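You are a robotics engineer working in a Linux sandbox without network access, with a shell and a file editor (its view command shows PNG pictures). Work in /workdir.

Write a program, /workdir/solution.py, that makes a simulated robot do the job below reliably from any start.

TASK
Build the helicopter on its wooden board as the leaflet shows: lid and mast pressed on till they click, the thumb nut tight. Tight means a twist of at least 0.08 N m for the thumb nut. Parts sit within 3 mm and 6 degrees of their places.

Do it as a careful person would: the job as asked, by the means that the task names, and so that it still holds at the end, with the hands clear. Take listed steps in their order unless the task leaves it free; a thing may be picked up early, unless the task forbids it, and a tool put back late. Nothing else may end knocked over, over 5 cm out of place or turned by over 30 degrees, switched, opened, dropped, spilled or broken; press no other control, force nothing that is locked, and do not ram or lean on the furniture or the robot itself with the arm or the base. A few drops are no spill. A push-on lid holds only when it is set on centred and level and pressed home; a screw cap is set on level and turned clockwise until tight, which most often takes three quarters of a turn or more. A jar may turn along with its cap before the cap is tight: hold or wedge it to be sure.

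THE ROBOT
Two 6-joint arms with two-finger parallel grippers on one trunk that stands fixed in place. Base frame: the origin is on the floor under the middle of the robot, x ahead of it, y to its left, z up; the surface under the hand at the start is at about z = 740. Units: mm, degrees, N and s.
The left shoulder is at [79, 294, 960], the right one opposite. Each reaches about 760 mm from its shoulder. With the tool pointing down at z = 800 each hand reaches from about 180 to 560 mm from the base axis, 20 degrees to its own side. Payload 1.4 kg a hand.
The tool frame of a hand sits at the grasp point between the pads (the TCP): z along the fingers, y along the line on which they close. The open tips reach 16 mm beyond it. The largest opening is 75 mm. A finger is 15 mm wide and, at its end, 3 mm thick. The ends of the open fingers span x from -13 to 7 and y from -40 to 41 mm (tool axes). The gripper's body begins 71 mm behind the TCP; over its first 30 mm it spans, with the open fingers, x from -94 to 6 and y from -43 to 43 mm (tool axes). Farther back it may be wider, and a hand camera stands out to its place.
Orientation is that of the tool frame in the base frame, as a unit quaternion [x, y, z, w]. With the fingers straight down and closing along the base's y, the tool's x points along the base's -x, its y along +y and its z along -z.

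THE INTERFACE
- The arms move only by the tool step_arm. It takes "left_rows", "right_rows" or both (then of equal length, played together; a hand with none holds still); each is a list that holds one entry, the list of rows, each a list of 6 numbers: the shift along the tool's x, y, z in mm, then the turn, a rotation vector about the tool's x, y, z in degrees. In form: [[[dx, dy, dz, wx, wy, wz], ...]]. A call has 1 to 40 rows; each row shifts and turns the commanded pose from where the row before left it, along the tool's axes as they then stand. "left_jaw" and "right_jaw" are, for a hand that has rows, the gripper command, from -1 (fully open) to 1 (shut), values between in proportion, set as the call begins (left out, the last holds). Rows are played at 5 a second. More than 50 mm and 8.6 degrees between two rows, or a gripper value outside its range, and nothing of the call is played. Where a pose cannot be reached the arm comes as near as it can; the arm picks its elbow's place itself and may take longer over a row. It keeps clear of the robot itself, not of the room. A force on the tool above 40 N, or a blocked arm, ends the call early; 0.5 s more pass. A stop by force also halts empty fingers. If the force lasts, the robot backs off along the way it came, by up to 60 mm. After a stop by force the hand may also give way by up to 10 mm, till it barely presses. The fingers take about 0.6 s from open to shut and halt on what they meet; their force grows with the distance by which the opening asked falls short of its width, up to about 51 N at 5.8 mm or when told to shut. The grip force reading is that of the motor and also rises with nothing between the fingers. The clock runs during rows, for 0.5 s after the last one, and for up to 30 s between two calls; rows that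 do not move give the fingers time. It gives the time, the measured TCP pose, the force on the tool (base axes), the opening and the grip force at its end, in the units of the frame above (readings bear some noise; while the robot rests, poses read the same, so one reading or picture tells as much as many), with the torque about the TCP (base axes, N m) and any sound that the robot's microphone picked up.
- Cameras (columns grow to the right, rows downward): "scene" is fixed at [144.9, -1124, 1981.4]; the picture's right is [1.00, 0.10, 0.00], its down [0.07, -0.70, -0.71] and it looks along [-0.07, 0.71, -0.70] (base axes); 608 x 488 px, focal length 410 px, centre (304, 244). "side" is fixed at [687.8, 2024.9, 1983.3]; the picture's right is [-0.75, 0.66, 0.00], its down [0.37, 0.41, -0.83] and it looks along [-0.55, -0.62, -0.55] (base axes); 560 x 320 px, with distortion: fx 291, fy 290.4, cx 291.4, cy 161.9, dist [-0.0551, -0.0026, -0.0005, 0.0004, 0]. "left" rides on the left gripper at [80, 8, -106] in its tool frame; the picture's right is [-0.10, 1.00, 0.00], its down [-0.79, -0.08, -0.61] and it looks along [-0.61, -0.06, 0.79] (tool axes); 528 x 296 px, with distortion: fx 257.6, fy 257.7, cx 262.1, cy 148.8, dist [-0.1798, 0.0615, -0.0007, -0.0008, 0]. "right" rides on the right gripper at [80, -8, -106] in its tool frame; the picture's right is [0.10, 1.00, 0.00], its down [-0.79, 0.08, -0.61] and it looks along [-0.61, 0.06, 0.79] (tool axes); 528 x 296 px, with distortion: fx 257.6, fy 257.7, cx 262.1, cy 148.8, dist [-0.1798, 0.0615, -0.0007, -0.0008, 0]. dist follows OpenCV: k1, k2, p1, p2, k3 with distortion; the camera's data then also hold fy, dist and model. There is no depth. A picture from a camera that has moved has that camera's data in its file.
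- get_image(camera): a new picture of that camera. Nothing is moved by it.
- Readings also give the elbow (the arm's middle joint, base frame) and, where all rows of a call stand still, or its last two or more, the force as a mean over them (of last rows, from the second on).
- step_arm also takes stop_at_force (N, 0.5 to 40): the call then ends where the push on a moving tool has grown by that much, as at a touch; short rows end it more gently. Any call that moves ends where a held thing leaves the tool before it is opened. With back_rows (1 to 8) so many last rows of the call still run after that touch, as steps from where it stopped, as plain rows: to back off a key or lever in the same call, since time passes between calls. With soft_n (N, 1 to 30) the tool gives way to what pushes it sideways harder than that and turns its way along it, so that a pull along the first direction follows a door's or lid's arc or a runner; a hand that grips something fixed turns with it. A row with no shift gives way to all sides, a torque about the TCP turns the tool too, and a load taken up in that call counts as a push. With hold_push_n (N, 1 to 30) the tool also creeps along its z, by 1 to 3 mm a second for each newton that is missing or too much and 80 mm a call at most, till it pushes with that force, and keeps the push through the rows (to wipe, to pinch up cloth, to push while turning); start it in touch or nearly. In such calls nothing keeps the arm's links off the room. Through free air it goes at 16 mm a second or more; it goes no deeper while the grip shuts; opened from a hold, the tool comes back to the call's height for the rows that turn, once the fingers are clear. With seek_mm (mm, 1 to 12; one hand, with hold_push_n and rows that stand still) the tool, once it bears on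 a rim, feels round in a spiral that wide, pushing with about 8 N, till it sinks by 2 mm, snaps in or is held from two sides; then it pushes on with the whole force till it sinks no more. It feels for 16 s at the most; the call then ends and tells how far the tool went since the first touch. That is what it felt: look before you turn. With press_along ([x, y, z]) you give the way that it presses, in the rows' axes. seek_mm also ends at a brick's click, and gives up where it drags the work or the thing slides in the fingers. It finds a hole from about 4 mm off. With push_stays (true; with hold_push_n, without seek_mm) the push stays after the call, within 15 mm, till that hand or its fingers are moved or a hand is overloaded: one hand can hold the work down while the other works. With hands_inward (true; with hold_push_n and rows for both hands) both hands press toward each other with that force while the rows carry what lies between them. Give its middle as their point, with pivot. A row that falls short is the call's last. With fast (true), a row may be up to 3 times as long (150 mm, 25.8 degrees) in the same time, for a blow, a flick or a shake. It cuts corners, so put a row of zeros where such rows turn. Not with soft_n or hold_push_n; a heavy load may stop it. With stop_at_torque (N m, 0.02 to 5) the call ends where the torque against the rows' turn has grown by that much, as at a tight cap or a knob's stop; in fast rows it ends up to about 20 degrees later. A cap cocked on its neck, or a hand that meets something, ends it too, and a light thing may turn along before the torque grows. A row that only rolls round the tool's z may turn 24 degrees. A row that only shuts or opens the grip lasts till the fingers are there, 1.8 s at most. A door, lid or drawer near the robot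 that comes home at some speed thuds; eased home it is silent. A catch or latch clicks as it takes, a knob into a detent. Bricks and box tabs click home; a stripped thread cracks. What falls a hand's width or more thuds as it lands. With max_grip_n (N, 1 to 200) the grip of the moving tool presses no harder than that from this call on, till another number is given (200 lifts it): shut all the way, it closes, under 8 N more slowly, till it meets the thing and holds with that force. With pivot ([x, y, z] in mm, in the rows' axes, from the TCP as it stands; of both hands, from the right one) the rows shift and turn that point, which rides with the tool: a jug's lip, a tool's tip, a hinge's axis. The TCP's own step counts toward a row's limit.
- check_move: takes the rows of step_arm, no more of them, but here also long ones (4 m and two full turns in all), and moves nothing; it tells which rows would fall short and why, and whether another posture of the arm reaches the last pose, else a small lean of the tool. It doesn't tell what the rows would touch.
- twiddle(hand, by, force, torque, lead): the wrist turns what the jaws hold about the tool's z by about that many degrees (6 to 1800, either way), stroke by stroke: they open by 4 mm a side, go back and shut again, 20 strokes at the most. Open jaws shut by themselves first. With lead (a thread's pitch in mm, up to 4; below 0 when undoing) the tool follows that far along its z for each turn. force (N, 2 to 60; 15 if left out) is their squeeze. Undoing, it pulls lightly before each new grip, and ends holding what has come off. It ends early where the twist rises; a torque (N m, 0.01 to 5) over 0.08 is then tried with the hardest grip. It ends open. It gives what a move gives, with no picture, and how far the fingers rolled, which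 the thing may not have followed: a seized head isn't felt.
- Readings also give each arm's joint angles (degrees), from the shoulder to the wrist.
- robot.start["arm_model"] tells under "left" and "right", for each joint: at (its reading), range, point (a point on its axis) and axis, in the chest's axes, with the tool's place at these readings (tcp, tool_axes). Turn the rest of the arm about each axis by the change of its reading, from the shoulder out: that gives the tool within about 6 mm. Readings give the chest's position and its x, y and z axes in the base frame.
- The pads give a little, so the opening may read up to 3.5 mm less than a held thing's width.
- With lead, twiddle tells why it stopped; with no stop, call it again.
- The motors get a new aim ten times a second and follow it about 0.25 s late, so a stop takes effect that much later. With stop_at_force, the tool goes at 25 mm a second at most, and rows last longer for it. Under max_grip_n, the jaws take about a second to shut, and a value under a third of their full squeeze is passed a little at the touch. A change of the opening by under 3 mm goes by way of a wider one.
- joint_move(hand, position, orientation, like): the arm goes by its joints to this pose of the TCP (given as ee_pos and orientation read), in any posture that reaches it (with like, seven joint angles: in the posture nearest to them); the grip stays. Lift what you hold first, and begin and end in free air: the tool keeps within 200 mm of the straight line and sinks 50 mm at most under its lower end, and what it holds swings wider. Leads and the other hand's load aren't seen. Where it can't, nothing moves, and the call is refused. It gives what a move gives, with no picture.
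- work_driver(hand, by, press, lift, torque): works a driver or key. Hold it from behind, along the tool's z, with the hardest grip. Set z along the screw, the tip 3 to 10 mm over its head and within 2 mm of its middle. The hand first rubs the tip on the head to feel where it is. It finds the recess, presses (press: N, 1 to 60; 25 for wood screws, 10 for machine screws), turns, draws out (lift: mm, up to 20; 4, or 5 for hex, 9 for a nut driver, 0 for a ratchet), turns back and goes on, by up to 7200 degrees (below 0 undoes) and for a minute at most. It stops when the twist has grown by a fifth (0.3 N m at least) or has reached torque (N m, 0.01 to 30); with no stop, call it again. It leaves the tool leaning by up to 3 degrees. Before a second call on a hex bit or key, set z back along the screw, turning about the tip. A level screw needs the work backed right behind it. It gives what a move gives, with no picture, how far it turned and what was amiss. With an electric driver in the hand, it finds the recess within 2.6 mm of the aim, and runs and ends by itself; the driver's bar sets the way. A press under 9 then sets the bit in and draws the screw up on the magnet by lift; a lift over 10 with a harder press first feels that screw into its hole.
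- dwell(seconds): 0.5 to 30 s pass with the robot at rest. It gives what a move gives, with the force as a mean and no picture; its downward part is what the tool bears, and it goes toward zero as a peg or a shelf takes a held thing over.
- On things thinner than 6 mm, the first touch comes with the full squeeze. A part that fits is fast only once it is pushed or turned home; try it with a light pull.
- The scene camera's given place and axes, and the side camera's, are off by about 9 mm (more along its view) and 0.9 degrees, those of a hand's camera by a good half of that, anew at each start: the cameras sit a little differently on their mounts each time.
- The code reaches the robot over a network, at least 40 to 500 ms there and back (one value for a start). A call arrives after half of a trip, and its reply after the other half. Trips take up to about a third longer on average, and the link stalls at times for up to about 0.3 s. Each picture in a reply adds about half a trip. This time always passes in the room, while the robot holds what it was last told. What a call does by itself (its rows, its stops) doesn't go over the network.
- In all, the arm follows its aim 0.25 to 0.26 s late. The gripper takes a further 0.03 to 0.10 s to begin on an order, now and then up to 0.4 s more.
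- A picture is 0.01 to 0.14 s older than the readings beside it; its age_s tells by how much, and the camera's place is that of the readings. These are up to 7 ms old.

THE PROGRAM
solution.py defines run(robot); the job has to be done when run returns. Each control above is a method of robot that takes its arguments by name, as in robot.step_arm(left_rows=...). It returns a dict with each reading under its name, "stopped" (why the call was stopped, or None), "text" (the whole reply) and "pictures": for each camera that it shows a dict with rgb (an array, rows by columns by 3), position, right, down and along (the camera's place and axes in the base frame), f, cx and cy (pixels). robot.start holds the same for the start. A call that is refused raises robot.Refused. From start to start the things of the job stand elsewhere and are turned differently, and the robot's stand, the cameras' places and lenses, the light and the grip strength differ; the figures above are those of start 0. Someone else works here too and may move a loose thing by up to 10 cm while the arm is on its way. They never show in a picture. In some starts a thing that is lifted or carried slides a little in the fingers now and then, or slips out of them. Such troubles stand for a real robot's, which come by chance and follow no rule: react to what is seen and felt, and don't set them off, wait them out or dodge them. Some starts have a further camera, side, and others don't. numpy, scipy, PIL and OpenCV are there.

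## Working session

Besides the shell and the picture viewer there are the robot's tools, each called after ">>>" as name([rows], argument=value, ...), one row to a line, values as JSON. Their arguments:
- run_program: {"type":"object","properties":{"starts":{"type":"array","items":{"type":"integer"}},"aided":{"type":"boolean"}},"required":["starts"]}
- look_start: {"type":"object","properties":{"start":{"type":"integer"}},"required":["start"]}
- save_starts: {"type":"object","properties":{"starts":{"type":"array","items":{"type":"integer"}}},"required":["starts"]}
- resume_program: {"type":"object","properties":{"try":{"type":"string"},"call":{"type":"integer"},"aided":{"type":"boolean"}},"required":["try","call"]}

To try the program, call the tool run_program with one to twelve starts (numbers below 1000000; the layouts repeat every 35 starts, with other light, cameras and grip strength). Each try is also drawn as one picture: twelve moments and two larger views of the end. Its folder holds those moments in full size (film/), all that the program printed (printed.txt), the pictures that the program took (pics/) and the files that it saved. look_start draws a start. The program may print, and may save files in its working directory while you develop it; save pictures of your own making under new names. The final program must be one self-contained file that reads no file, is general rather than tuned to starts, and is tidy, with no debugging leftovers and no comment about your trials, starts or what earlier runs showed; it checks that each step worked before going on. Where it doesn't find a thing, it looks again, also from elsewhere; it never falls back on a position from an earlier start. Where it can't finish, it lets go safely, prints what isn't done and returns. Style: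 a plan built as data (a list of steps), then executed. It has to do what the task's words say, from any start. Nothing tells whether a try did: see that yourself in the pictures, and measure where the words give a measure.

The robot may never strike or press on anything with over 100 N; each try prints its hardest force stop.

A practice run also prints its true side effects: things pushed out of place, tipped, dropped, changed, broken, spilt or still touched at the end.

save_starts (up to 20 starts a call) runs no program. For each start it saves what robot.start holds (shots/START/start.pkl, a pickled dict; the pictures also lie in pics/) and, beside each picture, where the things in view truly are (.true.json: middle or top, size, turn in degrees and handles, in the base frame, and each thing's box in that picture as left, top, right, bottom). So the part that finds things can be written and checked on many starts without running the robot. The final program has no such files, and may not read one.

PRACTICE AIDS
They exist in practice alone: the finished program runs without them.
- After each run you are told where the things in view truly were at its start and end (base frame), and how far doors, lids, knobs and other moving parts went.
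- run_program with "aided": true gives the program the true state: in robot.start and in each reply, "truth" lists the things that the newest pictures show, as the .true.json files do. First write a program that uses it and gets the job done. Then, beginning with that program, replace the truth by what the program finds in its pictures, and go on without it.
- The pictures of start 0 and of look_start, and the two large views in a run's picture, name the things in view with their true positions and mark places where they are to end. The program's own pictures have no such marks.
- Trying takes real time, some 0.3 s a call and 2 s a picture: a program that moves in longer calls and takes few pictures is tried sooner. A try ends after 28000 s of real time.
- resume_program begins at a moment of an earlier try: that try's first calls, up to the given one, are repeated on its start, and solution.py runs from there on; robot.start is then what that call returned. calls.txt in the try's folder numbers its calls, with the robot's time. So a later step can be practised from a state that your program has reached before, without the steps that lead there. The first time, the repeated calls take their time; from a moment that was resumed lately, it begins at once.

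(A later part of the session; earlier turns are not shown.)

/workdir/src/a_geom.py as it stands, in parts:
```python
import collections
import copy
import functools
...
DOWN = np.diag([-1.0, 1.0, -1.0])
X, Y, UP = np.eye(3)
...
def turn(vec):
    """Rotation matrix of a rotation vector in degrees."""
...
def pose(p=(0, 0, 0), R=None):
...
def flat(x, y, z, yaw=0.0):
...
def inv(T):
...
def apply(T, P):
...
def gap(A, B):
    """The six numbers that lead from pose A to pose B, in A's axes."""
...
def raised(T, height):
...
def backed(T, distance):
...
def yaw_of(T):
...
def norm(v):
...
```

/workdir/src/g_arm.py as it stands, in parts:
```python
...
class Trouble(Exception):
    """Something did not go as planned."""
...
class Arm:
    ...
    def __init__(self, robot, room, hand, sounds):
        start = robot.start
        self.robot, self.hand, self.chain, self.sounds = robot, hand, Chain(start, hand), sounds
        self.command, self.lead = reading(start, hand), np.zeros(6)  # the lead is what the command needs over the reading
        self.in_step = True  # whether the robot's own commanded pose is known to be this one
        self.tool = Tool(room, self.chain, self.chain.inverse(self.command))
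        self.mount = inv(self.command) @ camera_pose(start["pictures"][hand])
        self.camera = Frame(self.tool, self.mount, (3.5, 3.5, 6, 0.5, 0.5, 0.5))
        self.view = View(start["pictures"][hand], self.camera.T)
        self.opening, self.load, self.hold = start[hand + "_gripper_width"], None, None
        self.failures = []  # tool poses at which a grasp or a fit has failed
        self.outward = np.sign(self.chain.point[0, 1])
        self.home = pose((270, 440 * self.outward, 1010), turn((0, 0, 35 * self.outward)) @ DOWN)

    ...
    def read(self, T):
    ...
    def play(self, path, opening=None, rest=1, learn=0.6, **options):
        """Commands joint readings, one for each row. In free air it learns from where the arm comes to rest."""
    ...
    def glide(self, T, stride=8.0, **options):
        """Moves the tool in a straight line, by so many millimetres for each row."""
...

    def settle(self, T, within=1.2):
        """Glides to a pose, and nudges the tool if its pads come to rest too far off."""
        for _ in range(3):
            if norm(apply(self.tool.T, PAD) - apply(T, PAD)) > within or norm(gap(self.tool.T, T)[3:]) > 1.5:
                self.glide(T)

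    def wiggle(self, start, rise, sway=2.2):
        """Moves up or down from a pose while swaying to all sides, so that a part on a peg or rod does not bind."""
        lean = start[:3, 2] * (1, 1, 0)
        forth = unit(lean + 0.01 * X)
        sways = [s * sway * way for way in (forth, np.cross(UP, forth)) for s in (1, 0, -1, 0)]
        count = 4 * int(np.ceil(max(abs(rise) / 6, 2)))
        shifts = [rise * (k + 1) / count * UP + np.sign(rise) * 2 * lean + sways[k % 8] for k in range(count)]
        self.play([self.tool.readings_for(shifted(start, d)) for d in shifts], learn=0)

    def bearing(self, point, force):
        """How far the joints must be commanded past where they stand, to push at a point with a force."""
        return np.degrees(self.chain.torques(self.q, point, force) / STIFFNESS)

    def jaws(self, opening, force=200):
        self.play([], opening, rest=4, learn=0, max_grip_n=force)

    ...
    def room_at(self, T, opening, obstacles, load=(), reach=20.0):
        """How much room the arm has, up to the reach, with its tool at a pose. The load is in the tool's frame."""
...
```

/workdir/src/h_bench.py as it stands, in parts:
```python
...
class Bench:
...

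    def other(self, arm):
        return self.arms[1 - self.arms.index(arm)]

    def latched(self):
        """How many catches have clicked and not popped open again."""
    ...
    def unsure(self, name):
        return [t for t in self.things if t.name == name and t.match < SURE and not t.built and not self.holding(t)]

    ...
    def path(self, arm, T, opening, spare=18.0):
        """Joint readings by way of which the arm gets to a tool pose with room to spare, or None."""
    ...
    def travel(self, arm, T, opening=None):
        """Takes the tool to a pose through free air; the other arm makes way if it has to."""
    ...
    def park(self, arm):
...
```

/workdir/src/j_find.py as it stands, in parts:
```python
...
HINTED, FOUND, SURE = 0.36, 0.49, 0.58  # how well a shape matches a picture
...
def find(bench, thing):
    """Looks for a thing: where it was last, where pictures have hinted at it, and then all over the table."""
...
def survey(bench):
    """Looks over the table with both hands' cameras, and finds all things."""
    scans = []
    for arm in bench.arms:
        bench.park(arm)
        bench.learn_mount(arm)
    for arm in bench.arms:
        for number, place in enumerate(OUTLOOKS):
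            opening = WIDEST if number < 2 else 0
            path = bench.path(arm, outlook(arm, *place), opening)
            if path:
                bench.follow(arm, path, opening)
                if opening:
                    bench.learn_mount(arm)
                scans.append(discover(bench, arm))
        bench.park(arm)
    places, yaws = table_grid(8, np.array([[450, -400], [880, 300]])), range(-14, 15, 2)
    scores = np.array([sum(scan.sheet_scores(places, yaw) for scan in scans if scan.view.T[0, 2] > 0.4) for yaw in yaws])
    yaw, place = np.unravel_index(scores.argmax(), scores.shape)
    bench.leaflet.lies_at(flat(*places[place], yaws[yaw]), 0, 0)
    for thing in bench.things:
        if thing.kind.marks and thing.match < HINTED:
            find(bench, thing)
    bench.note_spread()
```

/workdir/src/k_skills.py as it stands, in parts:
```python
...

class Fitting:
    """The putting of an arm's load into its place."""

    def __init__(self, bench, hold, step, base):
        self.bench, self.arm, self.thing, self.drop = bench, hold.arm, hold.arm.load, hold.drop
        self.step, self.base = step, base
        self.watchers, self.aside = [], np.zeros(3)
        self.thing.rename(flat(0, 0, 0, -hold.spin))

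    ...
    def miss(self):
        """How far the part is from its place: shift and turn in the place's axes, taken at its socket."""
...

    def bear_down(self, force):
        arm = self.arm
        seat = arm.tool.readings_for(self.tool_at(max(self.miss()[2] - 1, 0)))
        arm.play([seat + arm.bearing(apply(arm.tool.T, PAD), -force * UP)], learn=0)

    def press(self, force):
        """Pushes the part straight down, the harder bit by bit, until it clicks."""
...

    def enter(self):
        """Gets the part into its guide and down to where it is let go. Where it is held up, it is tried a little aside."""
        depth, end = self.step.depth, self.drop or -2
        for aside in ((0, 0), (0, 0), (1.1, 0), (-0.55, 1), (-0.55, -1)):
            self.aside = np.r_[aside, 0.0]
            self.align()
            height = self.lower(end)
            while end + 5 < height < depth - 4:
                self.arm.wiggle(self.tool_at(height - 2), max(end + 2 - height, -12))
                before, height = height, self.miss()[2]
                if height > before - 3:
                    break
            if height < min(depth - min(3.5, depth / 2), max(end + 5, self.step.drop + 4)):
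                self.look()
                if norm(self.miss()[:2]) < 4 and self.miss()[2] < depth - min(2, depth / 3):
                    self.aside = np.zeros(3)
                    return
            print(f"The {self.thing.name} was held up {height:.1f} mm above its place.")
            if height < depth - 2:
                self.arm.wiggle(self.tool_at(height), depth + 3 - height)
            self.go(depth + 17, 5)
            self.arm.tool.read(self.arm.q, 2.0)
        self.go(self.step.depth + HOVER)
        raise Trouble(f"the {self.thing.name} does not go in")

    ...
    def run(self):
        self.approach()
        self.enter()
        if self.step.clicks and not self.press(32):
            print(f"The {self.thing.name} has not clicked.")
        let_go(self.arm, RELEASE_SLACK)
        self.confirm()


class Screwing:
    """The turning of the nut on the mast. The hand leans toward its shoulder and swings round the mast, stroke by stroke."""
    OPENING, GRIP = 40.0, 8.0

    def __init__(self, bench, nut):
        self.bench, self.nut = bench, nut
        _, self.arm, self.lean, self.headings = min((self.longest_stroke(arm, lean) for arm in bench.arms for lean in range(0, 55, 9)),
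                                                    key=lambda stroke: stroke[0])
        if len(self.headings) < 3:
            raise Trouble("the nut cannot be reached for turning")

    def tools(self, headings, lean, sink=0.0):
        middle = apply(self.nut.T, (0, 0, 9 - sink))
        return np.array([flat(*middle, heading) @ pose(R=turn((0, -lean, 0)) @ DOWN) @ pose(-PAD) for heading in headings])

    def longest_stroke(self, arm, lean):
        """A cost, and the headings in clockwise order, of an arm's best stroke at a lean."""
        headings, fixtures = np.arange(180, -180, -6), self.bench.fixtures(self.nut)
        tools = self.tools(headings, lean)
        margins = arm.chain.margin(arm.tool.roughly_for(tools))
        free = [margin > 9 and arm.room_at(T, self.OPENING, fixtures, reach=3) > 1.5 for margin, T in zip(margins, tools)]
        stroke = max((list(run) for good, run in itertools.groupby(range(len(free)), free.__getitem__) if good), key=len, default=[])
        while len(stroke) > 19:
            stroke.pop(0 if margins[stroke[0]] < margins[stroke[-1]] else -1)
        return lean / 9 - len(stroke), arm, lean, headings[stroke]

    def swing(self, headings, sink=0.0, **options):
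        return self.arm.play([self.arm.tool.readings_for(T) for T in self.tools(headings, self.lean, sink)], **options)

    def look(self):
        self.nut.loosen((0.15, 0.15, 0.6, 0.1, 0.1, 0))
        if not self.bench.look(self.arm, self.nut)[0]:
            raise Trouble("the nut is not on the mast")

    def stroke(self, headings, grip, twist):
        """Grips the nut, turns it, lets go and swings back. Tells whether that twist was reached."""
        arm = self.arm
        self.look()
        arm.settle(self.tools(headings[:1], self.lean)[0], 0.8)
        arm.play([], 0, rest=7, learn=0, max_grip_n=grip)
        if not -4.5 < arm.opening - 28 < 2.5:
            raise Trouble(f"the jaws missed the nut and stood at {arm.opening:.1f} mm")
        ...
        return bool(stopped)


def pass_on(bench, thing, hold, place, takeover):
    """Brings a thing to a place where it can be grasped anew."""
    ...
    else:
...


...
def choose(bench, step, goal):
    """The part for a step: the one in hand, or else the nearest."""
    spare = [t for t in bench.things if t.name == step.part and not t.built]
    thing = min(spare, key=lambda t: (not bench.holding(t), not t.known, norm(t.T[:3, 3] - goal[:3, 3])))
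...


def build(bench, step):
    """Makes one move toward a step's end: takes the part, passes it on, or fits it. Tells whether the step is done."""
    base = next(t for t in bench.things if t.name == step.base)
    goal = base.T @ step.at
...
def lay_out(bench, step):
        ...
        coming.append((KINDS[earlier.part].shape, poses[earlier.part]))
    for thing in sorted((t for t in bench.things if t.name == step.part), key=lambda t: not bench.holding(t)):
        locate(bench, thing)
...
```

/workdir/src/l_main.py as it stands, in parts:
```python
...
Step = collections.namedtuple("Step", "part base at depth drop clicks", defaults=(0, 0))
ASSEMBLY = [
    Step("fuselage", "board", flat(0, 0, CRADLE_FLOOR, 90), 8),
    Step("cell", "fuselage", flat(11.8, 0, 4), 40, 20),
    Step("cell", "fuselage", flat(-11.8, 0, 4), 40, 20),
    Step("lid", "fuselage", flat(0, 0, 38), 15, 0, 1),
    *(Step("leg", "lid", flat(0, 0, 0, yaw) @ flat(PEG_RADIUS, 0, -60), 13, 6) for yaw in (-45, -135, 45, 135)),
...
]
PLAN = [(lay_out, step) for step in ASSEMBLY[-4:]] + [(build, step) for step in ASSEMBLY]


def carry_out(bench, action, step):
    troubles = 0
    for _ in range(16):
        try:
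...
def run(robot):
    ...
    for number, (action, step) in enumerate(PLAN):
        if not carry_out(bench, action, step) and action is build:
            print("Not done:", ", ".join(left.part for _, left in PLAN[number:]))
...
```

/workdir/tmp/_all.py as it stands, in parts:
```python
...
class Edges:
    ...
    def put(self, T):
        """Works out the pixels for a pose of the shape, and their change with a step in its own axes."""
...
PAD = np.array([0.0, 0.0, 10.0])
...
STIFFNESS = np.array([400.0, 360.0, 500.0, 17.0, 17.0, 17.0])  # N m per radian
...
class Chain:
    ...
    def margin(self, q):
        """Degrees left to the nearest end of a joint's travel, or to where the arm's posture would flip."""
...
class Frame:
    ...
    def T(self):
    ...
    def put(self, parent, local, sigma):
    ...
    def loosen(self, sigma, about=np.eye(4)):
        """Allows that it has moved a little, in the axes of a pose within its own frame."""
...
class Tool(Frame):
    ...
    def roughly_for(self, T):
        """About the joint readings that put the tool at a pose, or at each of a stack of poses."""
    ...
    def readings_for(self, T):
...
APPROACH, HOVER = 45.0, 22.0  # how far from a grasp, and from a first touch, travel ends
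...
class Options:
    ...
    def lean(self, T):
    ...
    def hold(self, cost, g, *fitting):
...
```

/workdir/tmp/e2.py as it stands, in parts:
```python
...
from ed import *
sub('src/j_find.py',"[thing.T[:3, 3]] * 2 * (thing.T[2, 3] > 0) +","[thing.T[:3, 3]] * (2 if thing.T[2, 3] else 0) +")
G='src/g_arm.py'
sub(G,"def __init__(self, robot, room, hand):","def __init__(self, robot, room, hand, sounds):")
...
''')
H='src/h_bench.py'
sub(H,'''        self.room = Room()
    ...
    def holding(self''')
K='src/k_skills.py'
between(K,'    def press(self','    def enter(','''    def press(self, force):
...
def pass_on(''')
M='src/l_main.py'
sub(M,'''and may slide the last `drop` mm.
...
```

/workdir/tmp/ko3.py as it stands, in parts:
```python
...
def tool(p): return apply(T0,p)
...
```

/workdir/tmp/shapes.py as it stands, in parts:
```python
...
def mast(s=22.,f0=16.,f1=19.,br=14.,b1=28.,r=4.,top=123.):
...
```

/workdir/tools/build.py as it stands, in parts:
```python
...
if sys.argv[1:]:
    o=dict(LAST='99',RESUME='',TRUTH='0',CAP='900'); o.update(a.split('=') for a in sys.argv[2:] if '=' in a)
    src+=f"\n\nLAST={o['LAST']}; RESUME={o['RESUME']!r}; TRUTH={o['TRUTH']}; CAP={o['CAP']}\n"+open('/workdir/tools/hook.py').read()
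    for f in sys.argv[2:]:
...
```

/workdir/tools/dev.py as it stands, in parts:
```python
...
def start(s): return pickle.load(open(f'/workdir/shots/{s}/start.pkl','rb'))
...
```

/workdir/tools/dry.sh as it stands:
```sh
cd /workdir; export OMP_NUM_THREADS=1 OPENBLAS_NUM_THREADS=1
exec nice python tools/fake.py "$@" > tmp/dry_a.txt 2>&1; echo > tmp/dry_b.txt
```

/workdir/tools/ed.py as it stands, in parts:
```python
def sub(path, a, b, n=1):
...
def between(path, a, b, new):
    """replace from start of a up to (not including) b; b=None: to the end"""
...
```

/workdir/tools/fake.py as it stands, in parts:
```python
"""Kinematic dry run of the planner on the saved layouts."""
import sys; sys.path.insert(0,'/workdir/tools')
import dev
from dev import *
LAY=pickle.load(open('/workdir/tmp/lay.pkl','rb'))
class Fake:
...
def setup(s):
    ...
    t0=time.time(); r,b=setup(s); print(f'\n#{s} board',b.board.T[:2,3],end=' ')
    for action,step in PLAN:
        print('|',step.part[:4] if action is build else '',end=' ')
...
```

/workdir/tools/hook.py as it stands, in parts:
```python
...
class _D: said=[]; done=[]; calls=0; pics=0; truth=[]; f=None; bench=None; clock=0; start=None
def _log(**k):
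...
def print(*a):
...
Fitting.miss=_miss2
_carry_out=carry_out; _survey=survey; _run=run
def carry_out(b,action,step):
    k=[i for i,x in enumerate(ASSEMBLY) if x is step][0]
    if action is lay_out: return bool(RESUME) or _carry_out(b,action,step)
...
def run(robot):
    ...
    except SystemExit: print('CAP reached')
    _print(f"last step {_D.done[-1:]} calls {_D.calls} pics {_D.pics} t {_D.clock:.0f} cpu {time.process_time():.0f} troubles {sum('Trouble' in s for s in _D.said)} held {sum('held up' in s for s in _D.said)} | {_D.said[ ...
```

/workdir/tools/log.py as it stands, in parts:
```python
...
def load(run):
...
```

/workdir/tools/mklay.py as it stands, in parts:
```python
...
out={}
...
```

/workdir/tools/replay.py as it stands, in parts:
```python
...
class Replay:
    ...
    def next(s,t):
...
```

```bash
cd /workdir; export OMP_NUM_THREADS=1 OPENBLAS_NUM_THREADS=1; cat > tmp/e3.py <<'E'
import sys; sys.path.insert(0,'/workdir/tools')
from ed import *
G='src/g_arm.py'
between(G,'    def settle(','    def wiggle(','''    def settle(self, T, within=1.2):
        """Glides to a pose, and nudges the tool if its pads come to rest too far off. It eases off what it comes down on."""
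        free, lead = self.force[2], self.lead.copy()
        for _ in range(3):
            if norm(apply(self.tool.T, PAD) - apply(T, PAD)) > within or norm(gap(self.tool.T, T)[3:]) > 1.5:
                self.glide(T)
                if self.force[2] - free > 8:
                    self.lead = lead
                    return self.glide(raised(T, self.tool.T[2, 3] - T[2, 3] + 1), learn=0)

''')
between(G,'    def bearing(','    def jaws(','''    def bear_down(self, T, force):
        """Commands the joints so far past a pose that the pads push straight down there with a force."""
        torques = self.chain.torques(self.q, apply(self.tool.T, PAD), -force * UP)
        self.play([self.tool.readings_for(T) + np.degrees(torques / STIFFNESS)], learn=0)

''')
sub(G,'''        self.failures = []''','''        self.force = np.array(start[hand + "_ft_force"])
        self.failures = []''')
K='src/k_skills.py'
between(K,'    def bear_down(self','    def enter(','')
sub(K,'''class Fitting:''','''def press(bench, arm, clicks, seat):
    """Pushes straight down, the harder bit by bit, until so many catches hold. The seat gives the tool's pose at the touch."""
    for force in range(4, 33, 4):
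        if bench.latched() < clicks:
            arm.bear_down(seat(), force)
    arm.bear_down(seat(), 0)
    arm.tool.read(arm.q, 2.0)
    return bench.latched() >= clicks


class Fitting:''')
sub(K,'''        if self.step.clicks and not self.press(32):
''','''        if self.step.clicks and not press(self.bench, self.arm, self.step.clicks, lambda: self.tool_at(max(self.miss()[2] - 1, 0))):
''')
between(K,'class Screwing:','def pass_on(','''class Screwing:
    """The turning of the nut on the mast. The hand leans toward its shoulder and swings round the mast, stroke by stroke."""
    OPENING, TWIST = 40.0, 0.13

    def __init__(self, bench, step):
        self.bench, self.step, self.nut, self.mast = bench, step, bench.named(step.part)[0], bench.named(step.base)[0]
        _, self.arm, self.lean, self.headings = min((self.longest_stroke(arm, lean) for arm in bench.arms for lean in range(0, 55, 9)),
                                                    key=lambda stroke: stroke[0])
        if len(self.headings) < 5:
            raise Trouble("the nut cannot be reached for turning")

    def tool_at(self, heading, lean, sink=0.0):
        return flat(*apply(self.nut.T, (0, 0, 9 - sink)), heading) @ pose(R=turn((0, -lean, 0)) @ DOWN) @ pose(-PAD)

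    def longest_stroke(self, arm, lean):
        """A cost, and the headings in clockwise order, of an arm's best stroke at a lean."""
        headings, fixtures = np.arange(180, -180, -4), self.bench.fixtures(self.nut)
        tools = np.array([self.tool_at(heading, lean) for heading in headings])
        margins = arm.chain.margin(arm.tool.roughly_for(tools))
        free = [margin > 9 and arm.room_at(T, self.OPENING, fixtures, reach=3) > 1.5 for margin, T in zip(margins, tools)]
        stroke = max((list(run) for good, run in itertools.groupby(range(len(free)), free.__getitem__) if good), key=len, default=[])
        while len(stroke) > 29:
            stroke.pop(0 if margins[stroke[0]] < margins[stroke[-1]] else -1)
        return lean / 6 - len(stroke), arm, lean, headings[stroke]

    def swing(self, headings, sink=0.0, **options):
        return self.arm.play([self.arm.tool.readings_for(self.tool_at(h, self.lean, sink)) for h in headings], **options)

    def look(self):
        """Tells how far the nut has yet to go down."""
        for leeway in ((0.15, 0.15, 0.6, 0.1, 0.1, 0), (3, 3, 3, 2, 2, 0)):
            self.nut.loosen(leeway)
            if self.bench.look(self.arm, self.nut)[0]:
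                return (inv(self.mast.T @ self.step.at) @ self.nut.T)[2, 3]
        raise Trouble("the nut is not on the mast")

    def grip(self, force):
        self.arm.settle(self.tool_at(self.headings[0], self.lean), 1.0)
        self.arm.play([], 0, rest=7, learn=0, max_grip_n=force)
        if not -4.5 < self.arm.opening - 28 < 2.5:
            raise Trouble(f"the jaws missed the nut and stood at {self.arm.opening:.1f} mm")

    def stroke(self, force):
        """Grips the nut, turns it, lets go and swings back. Tells whether it withstood the twist."""
        arm = self.arm
        self.grip(force)
        stopped = self.swing(self.headings[1:], 0.5, learn=0, stop_at_torque=self.TWIST)
        arm.play([], self.OPENING, rest=3, learn=0)
        heading = yaw_of(arm.tool.T @ inv(self.tool_at(0, self.lean)))
        self.swing([h for h in self.headings[::2][::-1] if h > heading] or self.headings[:1])
        return stopped is not None

    def turn_home(self):
        """Turns the nut until it has withstood the twist three times in a row. A grip that slips there is made firmer."""
        force, stops = 16, 0
        for _ in range(3600 // np.ptp(self.headings) + 6):
            left = self.look()
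            stops = stops + 1 if self.stroke(force) else 0
            if stops == 3 and left < 2.5:
                return
            force = min(force + 3 * (left < 0.5 and not stops), 28)
        raise Trouble("the nut does not come tight")

    def run(self):
        bench, arm = self.bench, self.arm
        bench.park(bench.other(arm))
        bench.travel(arm, backed(self.tool_at(self.headings[0], self.lean), APPROACH), self.OPENING)
        try:
            self.look()
            arm.glide(backed(self.tool_at(self.headings[0], self.lean), 8))
            self.turn_home()
            if bench.latched() < self.step.clicks:
                self.grip(40)
                if not press(bench, arm, self.step.clicks, lambda: self.tool_at(self.headings[0], self.lean, 1)):
                    print("A catch has not clicked again.")
        finally:
            arm.jaws(self.OPENING)
            arm.glide(backed(arm.tool.T, APPROACH), 6)


def tighten(bench, step):
    Screwing(bench, step).run()
    return True


''')
sub(K,"spare = [t for t in bench.things if t.name == step.part and not t.built]","spare = [t for t in bench.named(step.part) if not t.built]")
sub(K,"base = next(t for t in bench.things if t.name == step.base)","base, = bench.named(step.base)")
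sub(K,"sorted((t for t in bench.things if t.name == step.part), key","sorted(bench.named(step.part), key")
H='src/h_bench.py'
sub(H,'''    def other(self''','''    def named(self, name):
        return [t for t in self.things if t.name == name]

    def other(self''')
sub(H,"return [t for t in self.things if t.name == name and t.match < SURE","return [t for t in self.named(name) if t.match < SURE")
M='src/l_main.py'
sub(M,'''PLAN = [(lay_out, step) for step in ASSEMBLY[-4:]] + [(build, step) for step in ASSEMBLY]
''','''PLAN = [
    *((lay_out, step) for step in ASSEMBLY[-4:]),
    *((build, step) for step in ASSEMBLY),
    (tighten, Step("nut", "mast", flat(0, 0, 112.6), 0, 0, 2)),
]
''')
sub(M,"and action is build:","and action is not lay_out:")
sub('src/j_find.py','''        if thing.kind.marks and thing.match < HINTED:
            find(bench, thing)''','''        if thing.kind.marks and thing.match < HINTED:
            with contextlib.suppress(Trouble):
                find(bench, thing)''')
sub('src/a_geom.py','import copy','import contextlib\nimport copy')
Hk='tools/hook.py'
sub(Hk,"k=[i for i,x in enumerate(ASSEMBLY) if x is step][0]","k=([i for i,x in enumerate(ASSEMBLY) if x is step]+[15])[0]")
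sub(Hk,"_carry_out=carry_out;",'''_slook=Screwing.look
def _slook2(s):
    h=_slook(s); _log(t='nut',h=h,lean=s.lean,span=np.ptp(s.headings),hand=s.arm.hand); return h
Screwing.look=_slook2
_carry_out=carry_out;''')
sub(Hk,"held {sum('held up' in s for s in _D.said)} |","held {sum('held up' in s for s in _D.said)} {dict(_D.bench.sounds)} |")
sub('tools/build.py',"CAP='900'","CAP='1700'")
sub('tools/fake.py',"for action,step in PLAN:","for action,step in PLAN[:-1]:")
E
python tmp/e3.py; python tools/build.py dev; cat > tmp/t1.py <<'E'
import sys; sys.path.insert(0,'/workdir/tools')
from fake import *
sys.path.insert(0,'/workdir/tmp')
for s in (16,29,9):
    r,b=setup(s)
    for st in ASSEMBLY:
        t=[t for t in b.named(st.part) if not t.built][0]; t.put(b.named(st.base)[0],st.at,np.zeros(6)+.1); t.built=True
    sc=Screwing(b,PLAN[-1][1]); print(s,sc.arm.hand,sc.lean,sc.headings[[0,-1]]); r.hold[sc.arm.hand]=28
    try: sc.run()
    except Trouble as e: print(e,r.calls)
E
python tmp/t1.py; free -m
```

```text
2174 lines
16 right 18 [ 88 -24]
the nut does not come tight 159
29 left 45 [ 24 -88]
the nut does not come tight 159
9 right 9 [ 80 -32]
the nut does not come tight 159
               total        used        free      shared  buff/cache   available
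Mem:            3984         357        3570          13         283        3627
Swap:              0           0           0
```

>>> run_program(starts=[35,37,38,39,44,47,59,64], aided=true)

```text
start 35: the program ran to its end; ended at 1509 s after 912 calls; force stops 0; side effects: none; picture: runs/018_start35/film.png
truly, at the start (base frame, mm): fuselage middle [368.0, 199.0, 762.0], turned 150.0 degrees; flight cell middle [419.0, 363.0, 765.0], turned -122.0 degrees; flight cell middle [330.0, 389.0, 765.0], turned -79.0 degrees; landing leg middle [521.0, 250.0, 789.0], turned -168.0 degrees; landing leg middle [529.0, 213.0, 789.0], turned -168.0 degrees; landing leg middle [537.0, 176.0, 789.0], turned -168.0 degrees; landing leg middle [545.0, 139.0, 789.0], turned -168.0 degrees; red rotor middle [589.0, -365.0, 748.0], turned -98.0 degrees; mast spacer middle [633.0, -111.0, 748.0], turned -7.0 degrees; blue rotor middle [518.0, -337.0, 748.0], turned -90.0 degrees; mast spacer middle [314.0, -317.0, 748.0], turned 167.0 degrees; solar panel middle [420.0, -456.0, 748.0], turned 15.0 degrees; fuselage lid middle [316.0, 274.0, 757.0], turned -178.0 degrees; rotor mast middle [437.0, -211.0, 802.0], turned -104.0 degrees; thumb nut middle [377.0, -350.0, 747.0], turned -12.0 degrees; leg holder middle [581.0, 205.0, 787.0], turned -78.0 degrees
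truly, at the end (base frame, mm): fuselage middle [465.0, -20.0, 804.0], turned 91.0 degrees; flight cell middle [466.0, -31.0, 811.0], turned -89.0 degrees; flight cell middle [465.0, -8.0, 811.0], turned 91.0 degrees; landing leg middle [513.0, 27.0, 809.0], turned 44.0 degrees; landing leg middle [512.0, -68.0, 809.0], turned -46.0 degrees; landing leg middle [419.0, 28.0, 809.0], turned 134.0 degrees; landing leg middle [418.0, -67.0, 809.0], turned -136.0 degrees; red rotor middle [465.0, -20.0, 882.0], turned -77.0 degrees; mast spacer middle [466.0, -20.0, 898.0], turned -53.0 degrees; blue rotor middle [465.0, -20.0, 914.0], turned -143.0 degrees; solar panel middle [466.0, -20.0, 946.0], turned 3.0 degrees; fuselage lid middle [465.0, -20.0, 838.0], turned 91.0 degrees; rotor mast middle [465.0, -20.0, 904.0], turned -85.0 degrees; thumb nut middle [465.0, -20.0, 962.0], turned 22.0 degrees
last step [15] calls 912 pics 281 t 1509 cpu 165 troubles 0 held 7 {'snap': 2, 'pop': 0} | The helicopter is built.

start 37: the program ran to its end; ended at 1494 s after 872 calls; force stops 0; side effects: none; picture: runs/018_start37/film.png
truly, at the start (base frame, mm): fuselage middle [230.0, 59.0, 762.0], turned 139.0 degrees; flight cell middle [295.0, 216.0, 765.0], turned 35.0 degrees; flight cell middle [201.0, 143.0, 765.0], turned 96.0 degrees; landing leg middle [391.0, 189.0, 789.0], turned 179.0 degrees; landing leg middle [390.0, 151.0, 789.0], turned 179.0 degrees; landing leg middle [390.0, 113.0, 789.0], turned 179.0 degrees; landing leg middle [389.0, 76.0, 789.0], turned 179.0 degrees; red rotor middle [549.0, -429.0, 748.0], turned -75.0 degrees; mast spacer middle [308.0, -408.0, 748.0], turned -32.0 degrees; blue rotor middle [448.0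, -450.0, 748.0], turned -91.0 degrees; mast spacer middle [368.0, -440.0, 748.0], turned -72.0 degrees; solar panel middle [312.0, -519.0, 748.0], turned 98.0 degrees; fuselage lid middle [350.0, 308.0, 757.0], turned 18.0 degrees; rotor mast middle [201.0, -529.0, 802.0], turned -137.0 degrees; thumb nut middle [517.0, -171.0, 747.0], turned -109.0 degrees; leg holder middle [439.0, 132.0, 787.0], turned -91.0 degrees
truly, at the end (base frame, mm): fuselage middle [365.0, -120.0, 804.0], turned -89.0 degrees; flight cell middle [365.0, -108.0, 811.0], turned -89.0 degrees; flight cell middle [365.0, -131.0, 811.0], turned 91.0 degrees; landing leg middle [413.0, -73.0, 809.0], turned 44.0 degrees; landing leg middle [412.0, -168.0, 809.0], turned -46.0 degrees; landing leg middle [318.0, -72.0, 809.0], turned 134.0 degrees; landing leg middle [318.0, -167.0, 809.0], turned -135.0 degrees; red rotor middle [365.0, -120.0, 882.0], turned -76.0 degrees; mast spacer middle [364.0, -120.0, 898.0], turned 86.0 degrees; blue rotor middle [364.0, -120.0, 914.0], turned -147.0 degrees; mast spacer middle [364.0, -120.0, 930.0], turned -104.0 degrees; solar panel middle [364.0, -120.0, 946.0], turned 178.0 degrees; fuselage lid middle [365.0, -120.0, 837.0], turned -89.0 degrees; rotor mast middle [365.0, -120.0, 904.0], turned 1.0 degrees; thumb nut middle [365.0, -120.0, 962.0], turned 144.0 degrees; build board middle [365.0, -120.0, 765.0], turned -90.0 degrees
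last step [15] calls 872 pics 271 t 1494 cpu 241 troubles 1 held 4 {'snap': 3, 'pop': 1} | The helicopter is built.

start 38: the program ran to its end; ended at 726 s after 412 calls; force stops 0; side effects: hk leg2 is still touched; picture: runs/018_start38/film.png
truly, at the start (base frame, mm): fuselage middle [289.0, 126.0, 762.0], turned 121.0 degrees; flight cell middle [429.0, 354.0, 765.0], turned -84.0 degrees; flight cell middle [310.0, 33.0, 765.0], turned 15.0 degrees; landing leg middle [519.0, 327.0, 789.0], turned -161.0 degrees; landing leg middle [531.0, 291.0, 789.0], turned -161.0 degrees; landing leg middle [543.0, 255.0, 789.0], turned -161.0 degrees; landing leg middle [555.0, 219.0, 789.0], turned -161.0 degrees; red rotor middle [589.0, -345.0, 748.0], turned 86.0 degrees; mast spacer middle [291.0, -38.0, 748.0], turned -90.0 degrees; blue rotor middle [515.0, -363.0, 748.0], turned -87.0 degrees; mast spacer middle [278.0, -232.0, 748.0], turned 59.0 degrees; solar panel middle [388.0, -425.0, 748.0], turned 134.0 degrees; fuselage lid middle [422.0, 209.0, 757.0], turned 9.0 degrees; rotor mast middle [397.0, -235.0, 802.0], turned -77.0 degrees; thumb nut middle [316.0, -130.0, 747.0], turned 46.0 degrees; leg holder middle [584.0, 288.0, 787.0], turned -71.0 degrees
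truly, at the end (base frame, mm): fuselage middle [465.0, -20.0, 804.0], turned 90.0 degrees; flight cell middle [466.0, -31.0, 811.0], turned -90.0 degrees; landing leg middle [521.0, 326.0, 789.0], turned -161.0 degrees; landing leg middle [534.0, 290.0, 789.0], turned -161.0 degrees; landing leg middle [270.0, -443.0, 935.0], turned -36.0 degrees; landing leg middle [512.0, 28.0, 809.0], turned 46.0 degrees; red rotor middle [589.0, -345.0, 748.0], turned 86.0 degrees; mast spacer middle [291.0, -38.0, 748.0], turned -90.0 degrees; blue rotor middle [515.0, -363.0, 748.0], turned -87.0 degrees; mast spacer middle [278.0, -232.0, 748.0], turned 59.0 degrees; solar panel middle [388.0, -425.0, 748.0], turned 134.0 degrees; fuselage lid middle [465.0, -20.0, 838.0], turned -90.0 degrees; rotor mast middle [397.0, -235.0, 802.0], turned -77.0 degrees; thumb nut middle [316.0, -130.0, 747.0], turned 46.0 degrees; leg holder middle [587.0, 289.0, 787.0], turned -69.0 degrees
last step [-5] calls 412 pics 138 t 726 cpu 78 troubles 5 held 9 {'snap': 1, 'pop': 0} | Not done: leg, leg, leg, mast, red rotor, spacer, blue rotor, spacer, panel, nut, nut

start 39: the program ran to its end; ended at 1273 s after 771 calls; force stops 0; side effects: none; picture: runs/018_start39/film.png
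truly, at the start (base frame, mm): fuselage middle [380.0, 156.0, 762.0], turned -62.0 degrees; flight cell middle [377.0, 378.0, 765.0], turned 75.0 degrees; flight cell middle [620.0, 170.0, 765.0], turned 67.0 degrees; landing leg middle [488.0, 335.0, 789.0], turned -180.0 degrees; landing leg middle [488.0, 297.0, 789.0], turned -180.0 degrees; landing leg middle [488.0, 259.0, 789.0], turned -180.0 degrees; landing leg middle [489.0, 221.0, 789.0], turned -180.0 degrees; red rotor middle [636.0, -411.0, 748.0], turned -93.0 degrees; mast spacer middle [450.0, 128.0, 748.0], turned -48.0 degrees; blue rotor middle [533.0, -346.0, 748.0], turned -108.0 degrees; mast spacer middle [400.0, -340.0, 748.0], turned 179.0 degrees; solar panel middle [406.0, -503.0, 748.0], turned 8.0 degrees; fuselage lid middle [348.0, 287.0, 757.0], turned -132.0 degrees; rotor mast middle [405.0, -210.0, 802.0], turned 82.0 degrees; thumb nut middle [703.0, -21.0, 747.0], turned 25.0 degrees; leg holder middle [538.0, 278.0, 787.0], turned -90.0 degrees
truly, at the end (base frame, mm): fuselage middle [515.0, -19.0, 804.0], turned -90.0 degrees; flight cell middle [516.0, -31.0, 811.0], turned -90.0 degrees; landing leg middle [469.0, -66.0, 809.0], turned -135.0 degrees; landing leg middle [469.0, 28.0, 809.0], turned 135.0 degrees; landing leg middle [563.0, -66.0, 809.0], turned -45.0 degrees; landing leg middle [563.0, 28.0, 809.0], turned 45.0 degrees; red rotor middle [516.0, -19.0, 882.0], turned -93.0 degrees; mast spacer middle [516.0, -19.0, 898.0], turned 27.0 degrees; blue rotor middle [516.0, -19.0, 914.0], turned -150.0 degrees; solar panel middle [516.0, -19.0, 946.0], turned -4.0 degrees; fuselage lid middle [516.0, -19.0, 837.0], turned 90.0 degrees; rotor mast middle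 [516.0, -19.0, 904.0], turned 89.0 degrees; thumb nut middle [703.0, -21.0, 747.0], turned 25.0 degrees; leg holder middle [540.0, 281.0, 787.0], turned -90.0 degrees
last step [-14] calls 771 pics 257 t 1273 cpu 173 troubles 10 held 5 {'snap': 3, 'pop': 1} | Not done: nut, nut

start 44: the program ran to its end; ended at 1730 s after 930 calls; force stops 0; side effects: none; picture: runs/018_start44/film.png
truly, at the start (base frame, mm): fuselage middle [191.0, 152.0, 762.0], turned -100.0 degrees; flight cell middle [231.0, -6.0, 765.0], turned -128.0 degrees; flight cell middle [334.0, 22.0, 765.0], turned 171.0 degrees; landing leg middle [430.0, 106.0, 789.0], turned -169.0 degrees; landing leg middle [437.0, 68.0, 789.0], turned -169.0 degrees; landing leg middle [445.0, 31.0, 789.0], turned -169.0 degrees; landing leg middle [452.0, -6.0, 789.0], turned -169.0 degrees; red rotor middle [488.0, -456.0, 748.0], turned -101.0 degrees; mast spacer middle [204.0, -77.0, 748.0], turned -90.0 degrees; blue rotor middle [391.0, -479.0, 748.0], turned -90.0 degrees; solar panel middle [283.0, -662.0, 748.0], turned -162.0 degrees; fuselage lid middle [355.0, 218.0, 757.0], turned -154.0 degrees; rotor mast middle [193.0, -219.0, 802.0], turned -87.0 degrees; thumb nut middle [226.0, -415.0, 747.0], turned -119.0 degrees; build board middle [365.0, -170.0, 765.0], turned -90.0 degrees; leg holder middle [489.0, 59.0, 787.0], turned -79.0 degrees
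truly, at the end (base frame, mm): fuselage middle [365.0, -170.0, 804.0], turned -90.0 degrees; flight cell middle [366.0, -159.0, 811.0], turned -90.0 degrees; flight cell middle [365.0, -182.0, 811.0], turned 90.0 degrees; landing leg middle [412.0, -123.0, 809.0], turned 45.0 degrees; landing leg middle [412.0, -217.0, 809.0], turned -46.0 degrees; landing leg middle [319.0, -122.0, 809.0], turned 134.0 degrees; landing leg middle [319.0, -217.0, 809.0], turned -135.0 degrees; red rotor middle [366.0, -170.0, 882.0], turned 106.0 degrees; blue rotor middle [366.0, -170.0, 914.0], turned -145.0 degrees; mast spacer middle [365.0, -170.0, 898.0], turned 95.0 degrees; solar panel middle [365.0, -170.0, 946.0], turned -90.0 degrees; fuselage lid middle [365.0, -170.0, 837.0], turned 90.0 degrees; rotor mast middle [365.0, -170.0, 904.0], turned -179.0 degrees; thumb nut middle [365.0, -170.0, 962.0], turned -146.0 degrees; build board middle [365.0, -170.0, 765.0], turned -90.0 degrees
last step [15] calls 930 pics 283 t 1730 cpu 195 troubles 1 held 6 {'snap': 3, 'pop': 1} | The helicopter is built.

start 47: the program ran to its end; ended at 371 s after 113 calls; force stops 0; side effects: none; picture: runs/018_start47/film.png
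truly, at the start (base frame, mm): fuselage middle [337.0, 1.0, 762.0], turned -17.0 degrees; flight cell middle [755.0, 33.0, 765.0], turned 98.0 degrees; flight cell middle [680.0, 152.0, 765.0], turned -110.0 degrees; landing leg middle [488.0, 137.0, 789.0], turned -157.0 degrees; landing leg middle [503.0, 102.0, 789.0], turned -157.0 degrees; landing leg middle [518.0, 68.0, 789.0], turned -157.0 degrees; landing leg middle [533.0, 33.0, 789.0], turned -157.0 degrees; red rotor middle [638.0, -491.0, 748.0], turned -90.0 degrees; mast spacer middle [388.0, -576.0, 748.0], turned -129.0 degrees; blue rotor middle [522.0, -522.0, 748.0], turned -89.0 degrees; mast spacer middle [340.0, -275.0, 748.0], turned 42.0 degrees; solar panel middle [402.0, -409.0, 748.0], turned 96.0 degrees; fuselage lid middle [586.0, 275.0, 757.0], turned -40.0 degrees; rotor mast middle [330.0, -200.0, 802.0], turned -154.0 degrees; thumb nut middle [692.0, -377.0, 747.0], turned -86.0 degrees; build board middle [515.0, -170.0, 765.0], turned -90.0 degrees
truly, at the end (base frame, mm): fuselage middle [515.0, -170.0, 804.0], turned 90.0 degrees; flight cell middle [755.0, 33.0, 765.0], turned 98.0 degrees; flight cell middle [680.0, 152.0, 765.0], turned -110.0 degrees; landing leg middle [577.0, 216.0, 789.0], turned 161.0 degrees; landing leg middle [566.0, 171.0, 789.0], turned 171.0 degrees; landing leg middle [557.0, 134.0, 789.0], turned 171.0 degrees; landing leg middle [548.0, 97.0, 789.0], turned 171.0 degrees; red rotor middle [638.0, -491.0, 748.0], turned -90.0 degrees; mast spacer middle [388.0, -576.0, 748.0], turned -129.0 degrees; blue rotor middle [522.0, -522.0, 748.0], turned -89.0 degrees; mast spacer middle [340.0, -275.0, 748.0], turned 42.0 degrees; solar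 panel middle [402.0, -409.0, 748.0], turned 96.0 degrees; fuselage lid middle [586.0, 275.0, 757.0], turned -40.0 degrees; rotor mast middle [330.0, -200.0, 802.0], turned -154.0 degrees; thumb nut middle [692.0, -377.0, 747.0], turned -86.0 degrees; build board middle [515.0, -170.0, 765.0], turned -90.0 degrees
last step [-1] calls 113 pics 52 t 371 cpu 137 troubles 5 held 0 {'snap': 0, 'pop': 0} | Not done: cell, cell, lid, leg, leg, leg, leg, mast, red rotor, spacer, blue rotor, spacer, panel, nut, nut

start 59: the program ran to its end; ended at 1318 s after 724 calls; force stops 0; side effects: none; picture: runs/018_start59/film.png
truly, at the start (base frame, mm): fuselage middle [323.0, 149.0, 762.0], turned 100.0 degrees; flight cell middle [588.0, 57.0, 765.0], turned 121.0 degrees; flight cell middle [358.0, 282.0, 765.0], turned 90.0 degrees; landing leg middle [465.0, 198.0, 789.0], turned 175.0 degrees; landing leg middle [462.0, 160.0, 789.0], turned 175.0 degrees; landing leg middle [458.0, 122.0, 789.0], turned 175.0 degrees; landing leg middle [455.0, 84.0, 789.0], turned 175.0 degrees; red rotor middle [576.0, -406.0, 748.0], turned -92.0 degrees; blue rotor middle [516.0, -437.0, 748.0], turned -92.0 degrees; mast spacer middle [320.0, -140.0, 748.0], turned 71.0 degrees; solar panel middle [417.0, -471.0, 748.0], turned 177.0 degrees; fuselage lid middle [489.0, 269.0, 757.0], turned 6.0 degrees; rotor mast middle [377.0, -355.0, 802.0], turned -80.0 degrees; thumb nut middle [718.0, -337.0, 747.0], turned 16.0 degrees; leg holder middle [509.0, 136.0, 787.0], turned -95.0 degrees; build board middle [465.0, -120.0, 765.0], turned -90.0 degrees
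truly, at the end (base frame, mm): fuselage middle [465.0, -120.0, 804.0], turned 90.0 degrees; flight cell middle [465.0, -109.0, 811.0], turned 90.0 degrees; landing leg middle [513.0, -73.0, 809.0], turned 45.0 degrees; landing leg middle [513.0, -168.0, 809.0], turned -45.0 degrees; landing leg middle [418.0, -73.0, 809.0], turned 135.0 degrees; landing leg middle [418.0, -168.0, 809.0], turned -135.0 degrees; red rotor middle [465.0, -120.0, 882.0], turned -75.0 degrees; mast spacer middle [465.0, -120.0, 930.0], turned 164.0 degrees; blue rotor middle [465.0, -120.0, 914.0], turned -144.0 degrees; mast spacer middle [466.0, -120.0, 898.0], turned -10.0 degrees; solar panel middle [466.0, -121.0, 946.0], turned -179.0 degrees; fuselage lid middle [465.0, -120.0, 837.0], turned -90.0 degrees; rotor mast middle [465.0, -120.0, 904.0], turned -2.0 degrees; thumb nut middle [465.0, -120.0, 969.0], turned -29.0 degrees; build board middle [465.0, -120.0, 765.0], turned -90.0 degrees; leg holder middle [513.0, 137.0, 787.0], turned -97.0 degrees
last step [-15] calls 724 pics 257 t 1318 cpu 173 troubles 6 held 4 {'snap': 3, 'pop': 1} | Not done: nut

start 64: the program ran to its end; ended at 1444 s after 893 calls; force stops 0; side effects: none; picture: runs/018_start64/film.png
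truly, at the start (base frame, mm): fuselage middle [348.0, -53.0, 762.0], turned 171.0 degrees; flight cell middle [388.0, 346.0, 765.0], turned -176.0 degrees; flight cell middle [415.0, 268.0, 765.0], turned -85.0 degrees; landing leg middle [576.0, 396.0, 789.0], turned 165.0 degrees; landing leg middle [567.0, 359.0, 789.0], turned 165.0 degrees; landing leg middle [557.0, 323.0, 789.0], turned 165.0 degrees; landing leg middle [548.0, 286.0, 789.0], turned 165.0 degrees; red rotor middle [647.0, -260.0, 748.0], turned -92.0 degrees; mast spacer middle [325.0, 41.0, 748.0], turned -176.0 degrees; blue rotor middle [568.0, -313.0, 748.0], turned -87.0 degrees; mast spacer middle [336.0, -153.0, 748.0], turned -177.0 degrees; solar panel middle [466.0, -382.0, 748.0], turned 8.0 degrees; fuselage lid middle [455.0, 192.0, 757.0], turned -175.0 degrees; rotor mast middle [417.0, -140.0, 802.0], turned -67.0 degrees; thumb nut middle [296.0, -250.0, 747.0], turned 42.0 degrees
truly, at the end (base frame, mm): flight cell middle [515.0, 18.0, 811.0], turned 91.0 degrees; flight cell middle [515.0, 42.0, 811.0], turned -89.0 degrees; landing leg middle [468.0, -17.0, 809.0], turned -136.0 degrees; landing leg middle [469.0, 78.0, 809.0], turned 134.0 degrees; landing leg middle [562.0, -17.0, 809.0], turned -46.0 degrees; landing leg middle [563.0, 78.0, 809.0], turned 44.0 degrees; red rotor middle [516.0, 30.0, 882.0], turned -72.0 degrees; mast spacer middle [515.0, 31.0, 898.0], turned -129.0 degrees; blue rotor middle [516.0, 30.0, 914.0], turned -143.0 degrees; solar panel middle [516.0, 30.0, 946.0], turned 3.0 degrees; fuselage lid middle [515.0, 30.0, 837.0], turned 91.0 degrees; rotor mast middle [515.0, 30.0, 904.0], turned -87.0 degrees; thumb nut middle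 [515.0, 30.0, 962.0], turned 104.0 degrees; leg holder middle [613.0, 328.0, 787.0], turned -104.0 degrees
last step [15] calls 893 pics 274 t 1444 cpu 142 troubles 0 held 0 {'snap': 3, 'pop': 1} | The helicopter is built.
```

```bash
cd /workdir; export OMP_NUM_THREADS=1 OPENBLAS_NUM_THREADS=1; python tools/sur.py 018; cat > tools/notes.py <<'E'
import sys; sys.path.insert(0,'/workdir/tools')
from log import *
for d in sorted(glob.glob(f'/workdir/runs/{sys.argv[1]}*')):
    r=os.path.basename(d); d,L=load(r); out=[]
    for e in L:
        if e['t']=='call' and 'pop' in str(e['r'].get('heard')): out.append(f"{e['call']}pop")
        if e['t']=='call' and 'thud' in str(e['r'].get('heard')): out.append(f"{e['call']}thud")
        if e['t']!='note': continue
        t=e['text']
        if 'held up' in t: out.append(f"{e['call']}{t.split()[1][:4]}^{t.split('held up ')[1].split()[0]}")
        elif t.startswith('Trouble'): out.append(f"{e['call']}[{t[9:75]}]")
        elif 'FAILED' in t or 'click' in t or 'turned' in t: out.append(f"{e['call']} {t[:36]}")
    print(r,*out)
E
python tools/notes.py 018
```

```text
018_start35 pics 20 median 13 least match 0.58 leaflet [ 714. -128.]
018_start37 pics 20 median 8 least match 0.58 leaflet [570. -24.]
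018_start38 pics 20 median 4 least match 0.64 leaflet [722. -96.]
018_start39 pics 20 median 2 least match 0.64 leaflet [754.  88.]
018_start44 pics 22 median 6 least match 0.53 leaflet [ 594. -216.] panel True d5 a13
018_start47 pics 39 median 3 least match 0.0 leaflet [ 746. -240.] holder False d560 a157
018_start59 pics 20 median 11 least match 0.58 leaflet [682. -80.]
018_start64 pics 21 median 8 least match 0.55 leaflet [714. 112.]
018_start35 221leg^10.0 239leg^10.5 254leg^10.7 268leg^11.4 365leg^13.7 380leg^11.2 396leg^11.0
018_start37 218leg^11.4 316leg^11.3 329leg^10.7 352leg^11.5 698pop 803[the right arm is held back by 12 mm.]
018_start38 241leg^10.9 258leg^10.8 271leg^11.0 286leg^11.7 350leg^11.9 366leg^13.3 380leg^13.7 393leg^11.6 408leg^13.5 410[the leg does not go in.] 410[no grasp of the leg is within reach.] 410[no grasp of the leg is within reach.] 410[no grasp of the leg is within reach.] 410[no grasp of the leg is within reach.] 410 5 leg FAILED t=711 pics=138 cpu=77
018_start39 54[no grasp of the nut is within reach.] 54[no grasp of the nut is within reach.] 54[no grasp of the nut is within reach.] 54[no grasp of the nut is within reach.] 54[no grasp of the nut is within reach.] 82fuse^5.9 101fuse^6.4 114fuse^6.3 486leg^10.1 536pop 536mast^15.3 769[no grasp of the nut is within reach.] 769[no grasp of the nut is within reach.] 769[no grasp of the nut is within reach.] 769[no grasp of the nut is within reach.] 769[no grasp of the nut is within reach.] 769 14 nut FAILED t=1260 pics=257 cpu=17
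018_start44 54[the spacer is not in the jaws, which stand at 0.0 mm.] 244leg^10.4 348leg^9.8 368leg^10.5 388leg^9.9 453leg^11.3 465leg^11.4 851pop
018_start47 111[no grasp of the cell is within reach.] 111[no grasp of the cell is within reach.] 111[no grasp of the cell is within reach.] 111[no grasp of the cell is within reach.] 111[no grasp of the cell is within reach.] 111 1 cell FAILED t=354 pics=52 cpu=137
018_start59 93[the right arm was stopped: row 2 (row 2: the arm would meet the ot] 286leg^10.1 300leg^10.2 320leg^10.9 381leg^10.1 481pop 492 The mast has not clicked. 723[the right arm finds no free way.] 723[the right arm finds no free way.] 723[the right arm finds no free way.] 723[the right arm finds no free way.] 723[the right arm finds no free way.] 723 15 nut FAILED t=1312 pics=257 cpu=17
018_start64 874pop
```

```bash
cd /workdir; export OMP_NUM_THREADS=1 OPENBLAS_NUM_THREADS=1; python tools/trace.py 018_start38 195 412 | cut -c1-420; python tools/trace.py 018_start35 195 420 | cut -c1-300
```

```text
14.4(0.5,0.5)l-1F2 13.2(0.5,0.5)l-1F2 10.8(-0.1,0.2)l-1F1 9.8(-0.6,0.1)l-0F2 9.8(-1.8,0.4)l1F4 10.0(-2.7,0.3)l3F7 => 221 The leg was held up 10.0 mm ab 0.1 1.0 0.2
14.6(0.6,0.7)l-1F2 15.6(-0.4,0.4)l-0F2 12.6(0.7,0.3)l-1F2 10.5(0.4,0.5)l-1F2 9.9(-0.4,0.4)l0F2 9.5(-1.2,0.8)l2F6 10.5(-3.0,0.3)l4F9 => 239 The leg was held up 10.5 mm ab 0.4 1.0 -0.0
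15.2(0.4,0.3)l-2F2 13.6(0.5,0.3)l-2F1 10.9(0.1,-0.1)l-2F1 10.4(-0.4,-0.3)l-1F3 10.3(-1.1,-0.3)l1F6 10.7(-2.1,-0.2)l3F8 => 254 The leg was held up 10.7 mm ab 0.2 1.2 0.3
14.3(0.3,-0.4)l-2F1 12.9(-0.7,-0.0)l-2F1 12.1(-0.9,0.6)l-1F2 11.6(-1.5,0.4)l1F4 11.4(-1.6,0.6)l2F6 => 268 The leg was held up 11.4 mm ab -0.0 0.4 -0.2
14.5(0.1,0.1)l-2F2 13.1(-0.4,-0.5)l-2F2 11.5(-0.4,0.1)l-1F2 10.8(-0.7,0.2)l-0F2 8.7(-1.0,0.2)l-0F2 6.3(-1.1,0.4)l-0F2 4.3(-1.0,1.0)l-0F2 5.2(-0.5,-0.2)l-0F2 0.1(-0.3,0.1)l-2F-1 => 289 4 leg ok t=460 pics=102 cpu=92 -0.0 0.2 -0.0
14.4(0.5,-0.3)l-1F-1 14.2(-0.3,0.1)l1F1 11.7(0.1,0.4)l0F-0 9.8(0.4,0.2)l0F0 9.4(-0.1,0.1)l2F0 9.3(-0.1,0.1)l3F0 10.2(-0.5,-0.4)l3F0 0.3(-0.2,-0.4)l-1F-0 => 323 5 leg ok t=506 pics=116 cpu=97 0.2 -0.1 -0.5
13.0(-0.1,-0.3)l-1F-2 15.2(1.2,-0.3)l2F-1 14.2(2.5,-0.4)l3F-1 13.7(2.6,-0.6)l4F5 => 365 The leg was held up 13.7 mm ab 0.1 -0.6 -0.3
14.3(-0.9,-0.2)l2F1 15.3(0.2,0.2)l2F-0 12.7(-0.3,0.2)l2F0 12.3(-0.3,0.3)l3F2 11.2(0.2,0.4)l4F6 => 380 The leg was held up 11.2 mm ab -0.2 -0.1 0.1
15.2(-0.7,0.1)l2F-0 13.2(0.1,-0.6)l0F2 12.9(0.1,-0.4)l1F3 12.4(0.0,0.2)l2F4 12.0(0.1,-0.2)l4F3 11.0(0.1,-0.4)l5F7 => 396 The leg was held up 11.0 mm ab 0.1 -0.2 -0.3
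14.7(-0.2,0.5)l1F1 12.9(-0.1,0.4)l1F0 11.8(-0.1,0.2)l2F2 11.2(-0.0,1.1)l3F3 9.2(0.5,0.6)l3F1 6.7(0.1,0.4)l2F1 6.3(0.3,-0.2)l2F1 -0.2(0.0,-0.0)l-1F1 => 417 6 leg ok t=634 pics=147 cpu=10 -0.0 0.2 -0.2Traceback (most recent call last):
  File "/workdir/tools/trace.py", line 8, in <module>
    if e['t']=='miss': m=e['m']; out.append(f"{m[2]:.1f}({m[0]:.1f},{m[1]:.1f})l{last[0]:.0f}F{last[1]:.0f}{last[2]}")
                                                                                 ~~~~^^^
TypeError: 'NoneType' object is not subscriptable
```

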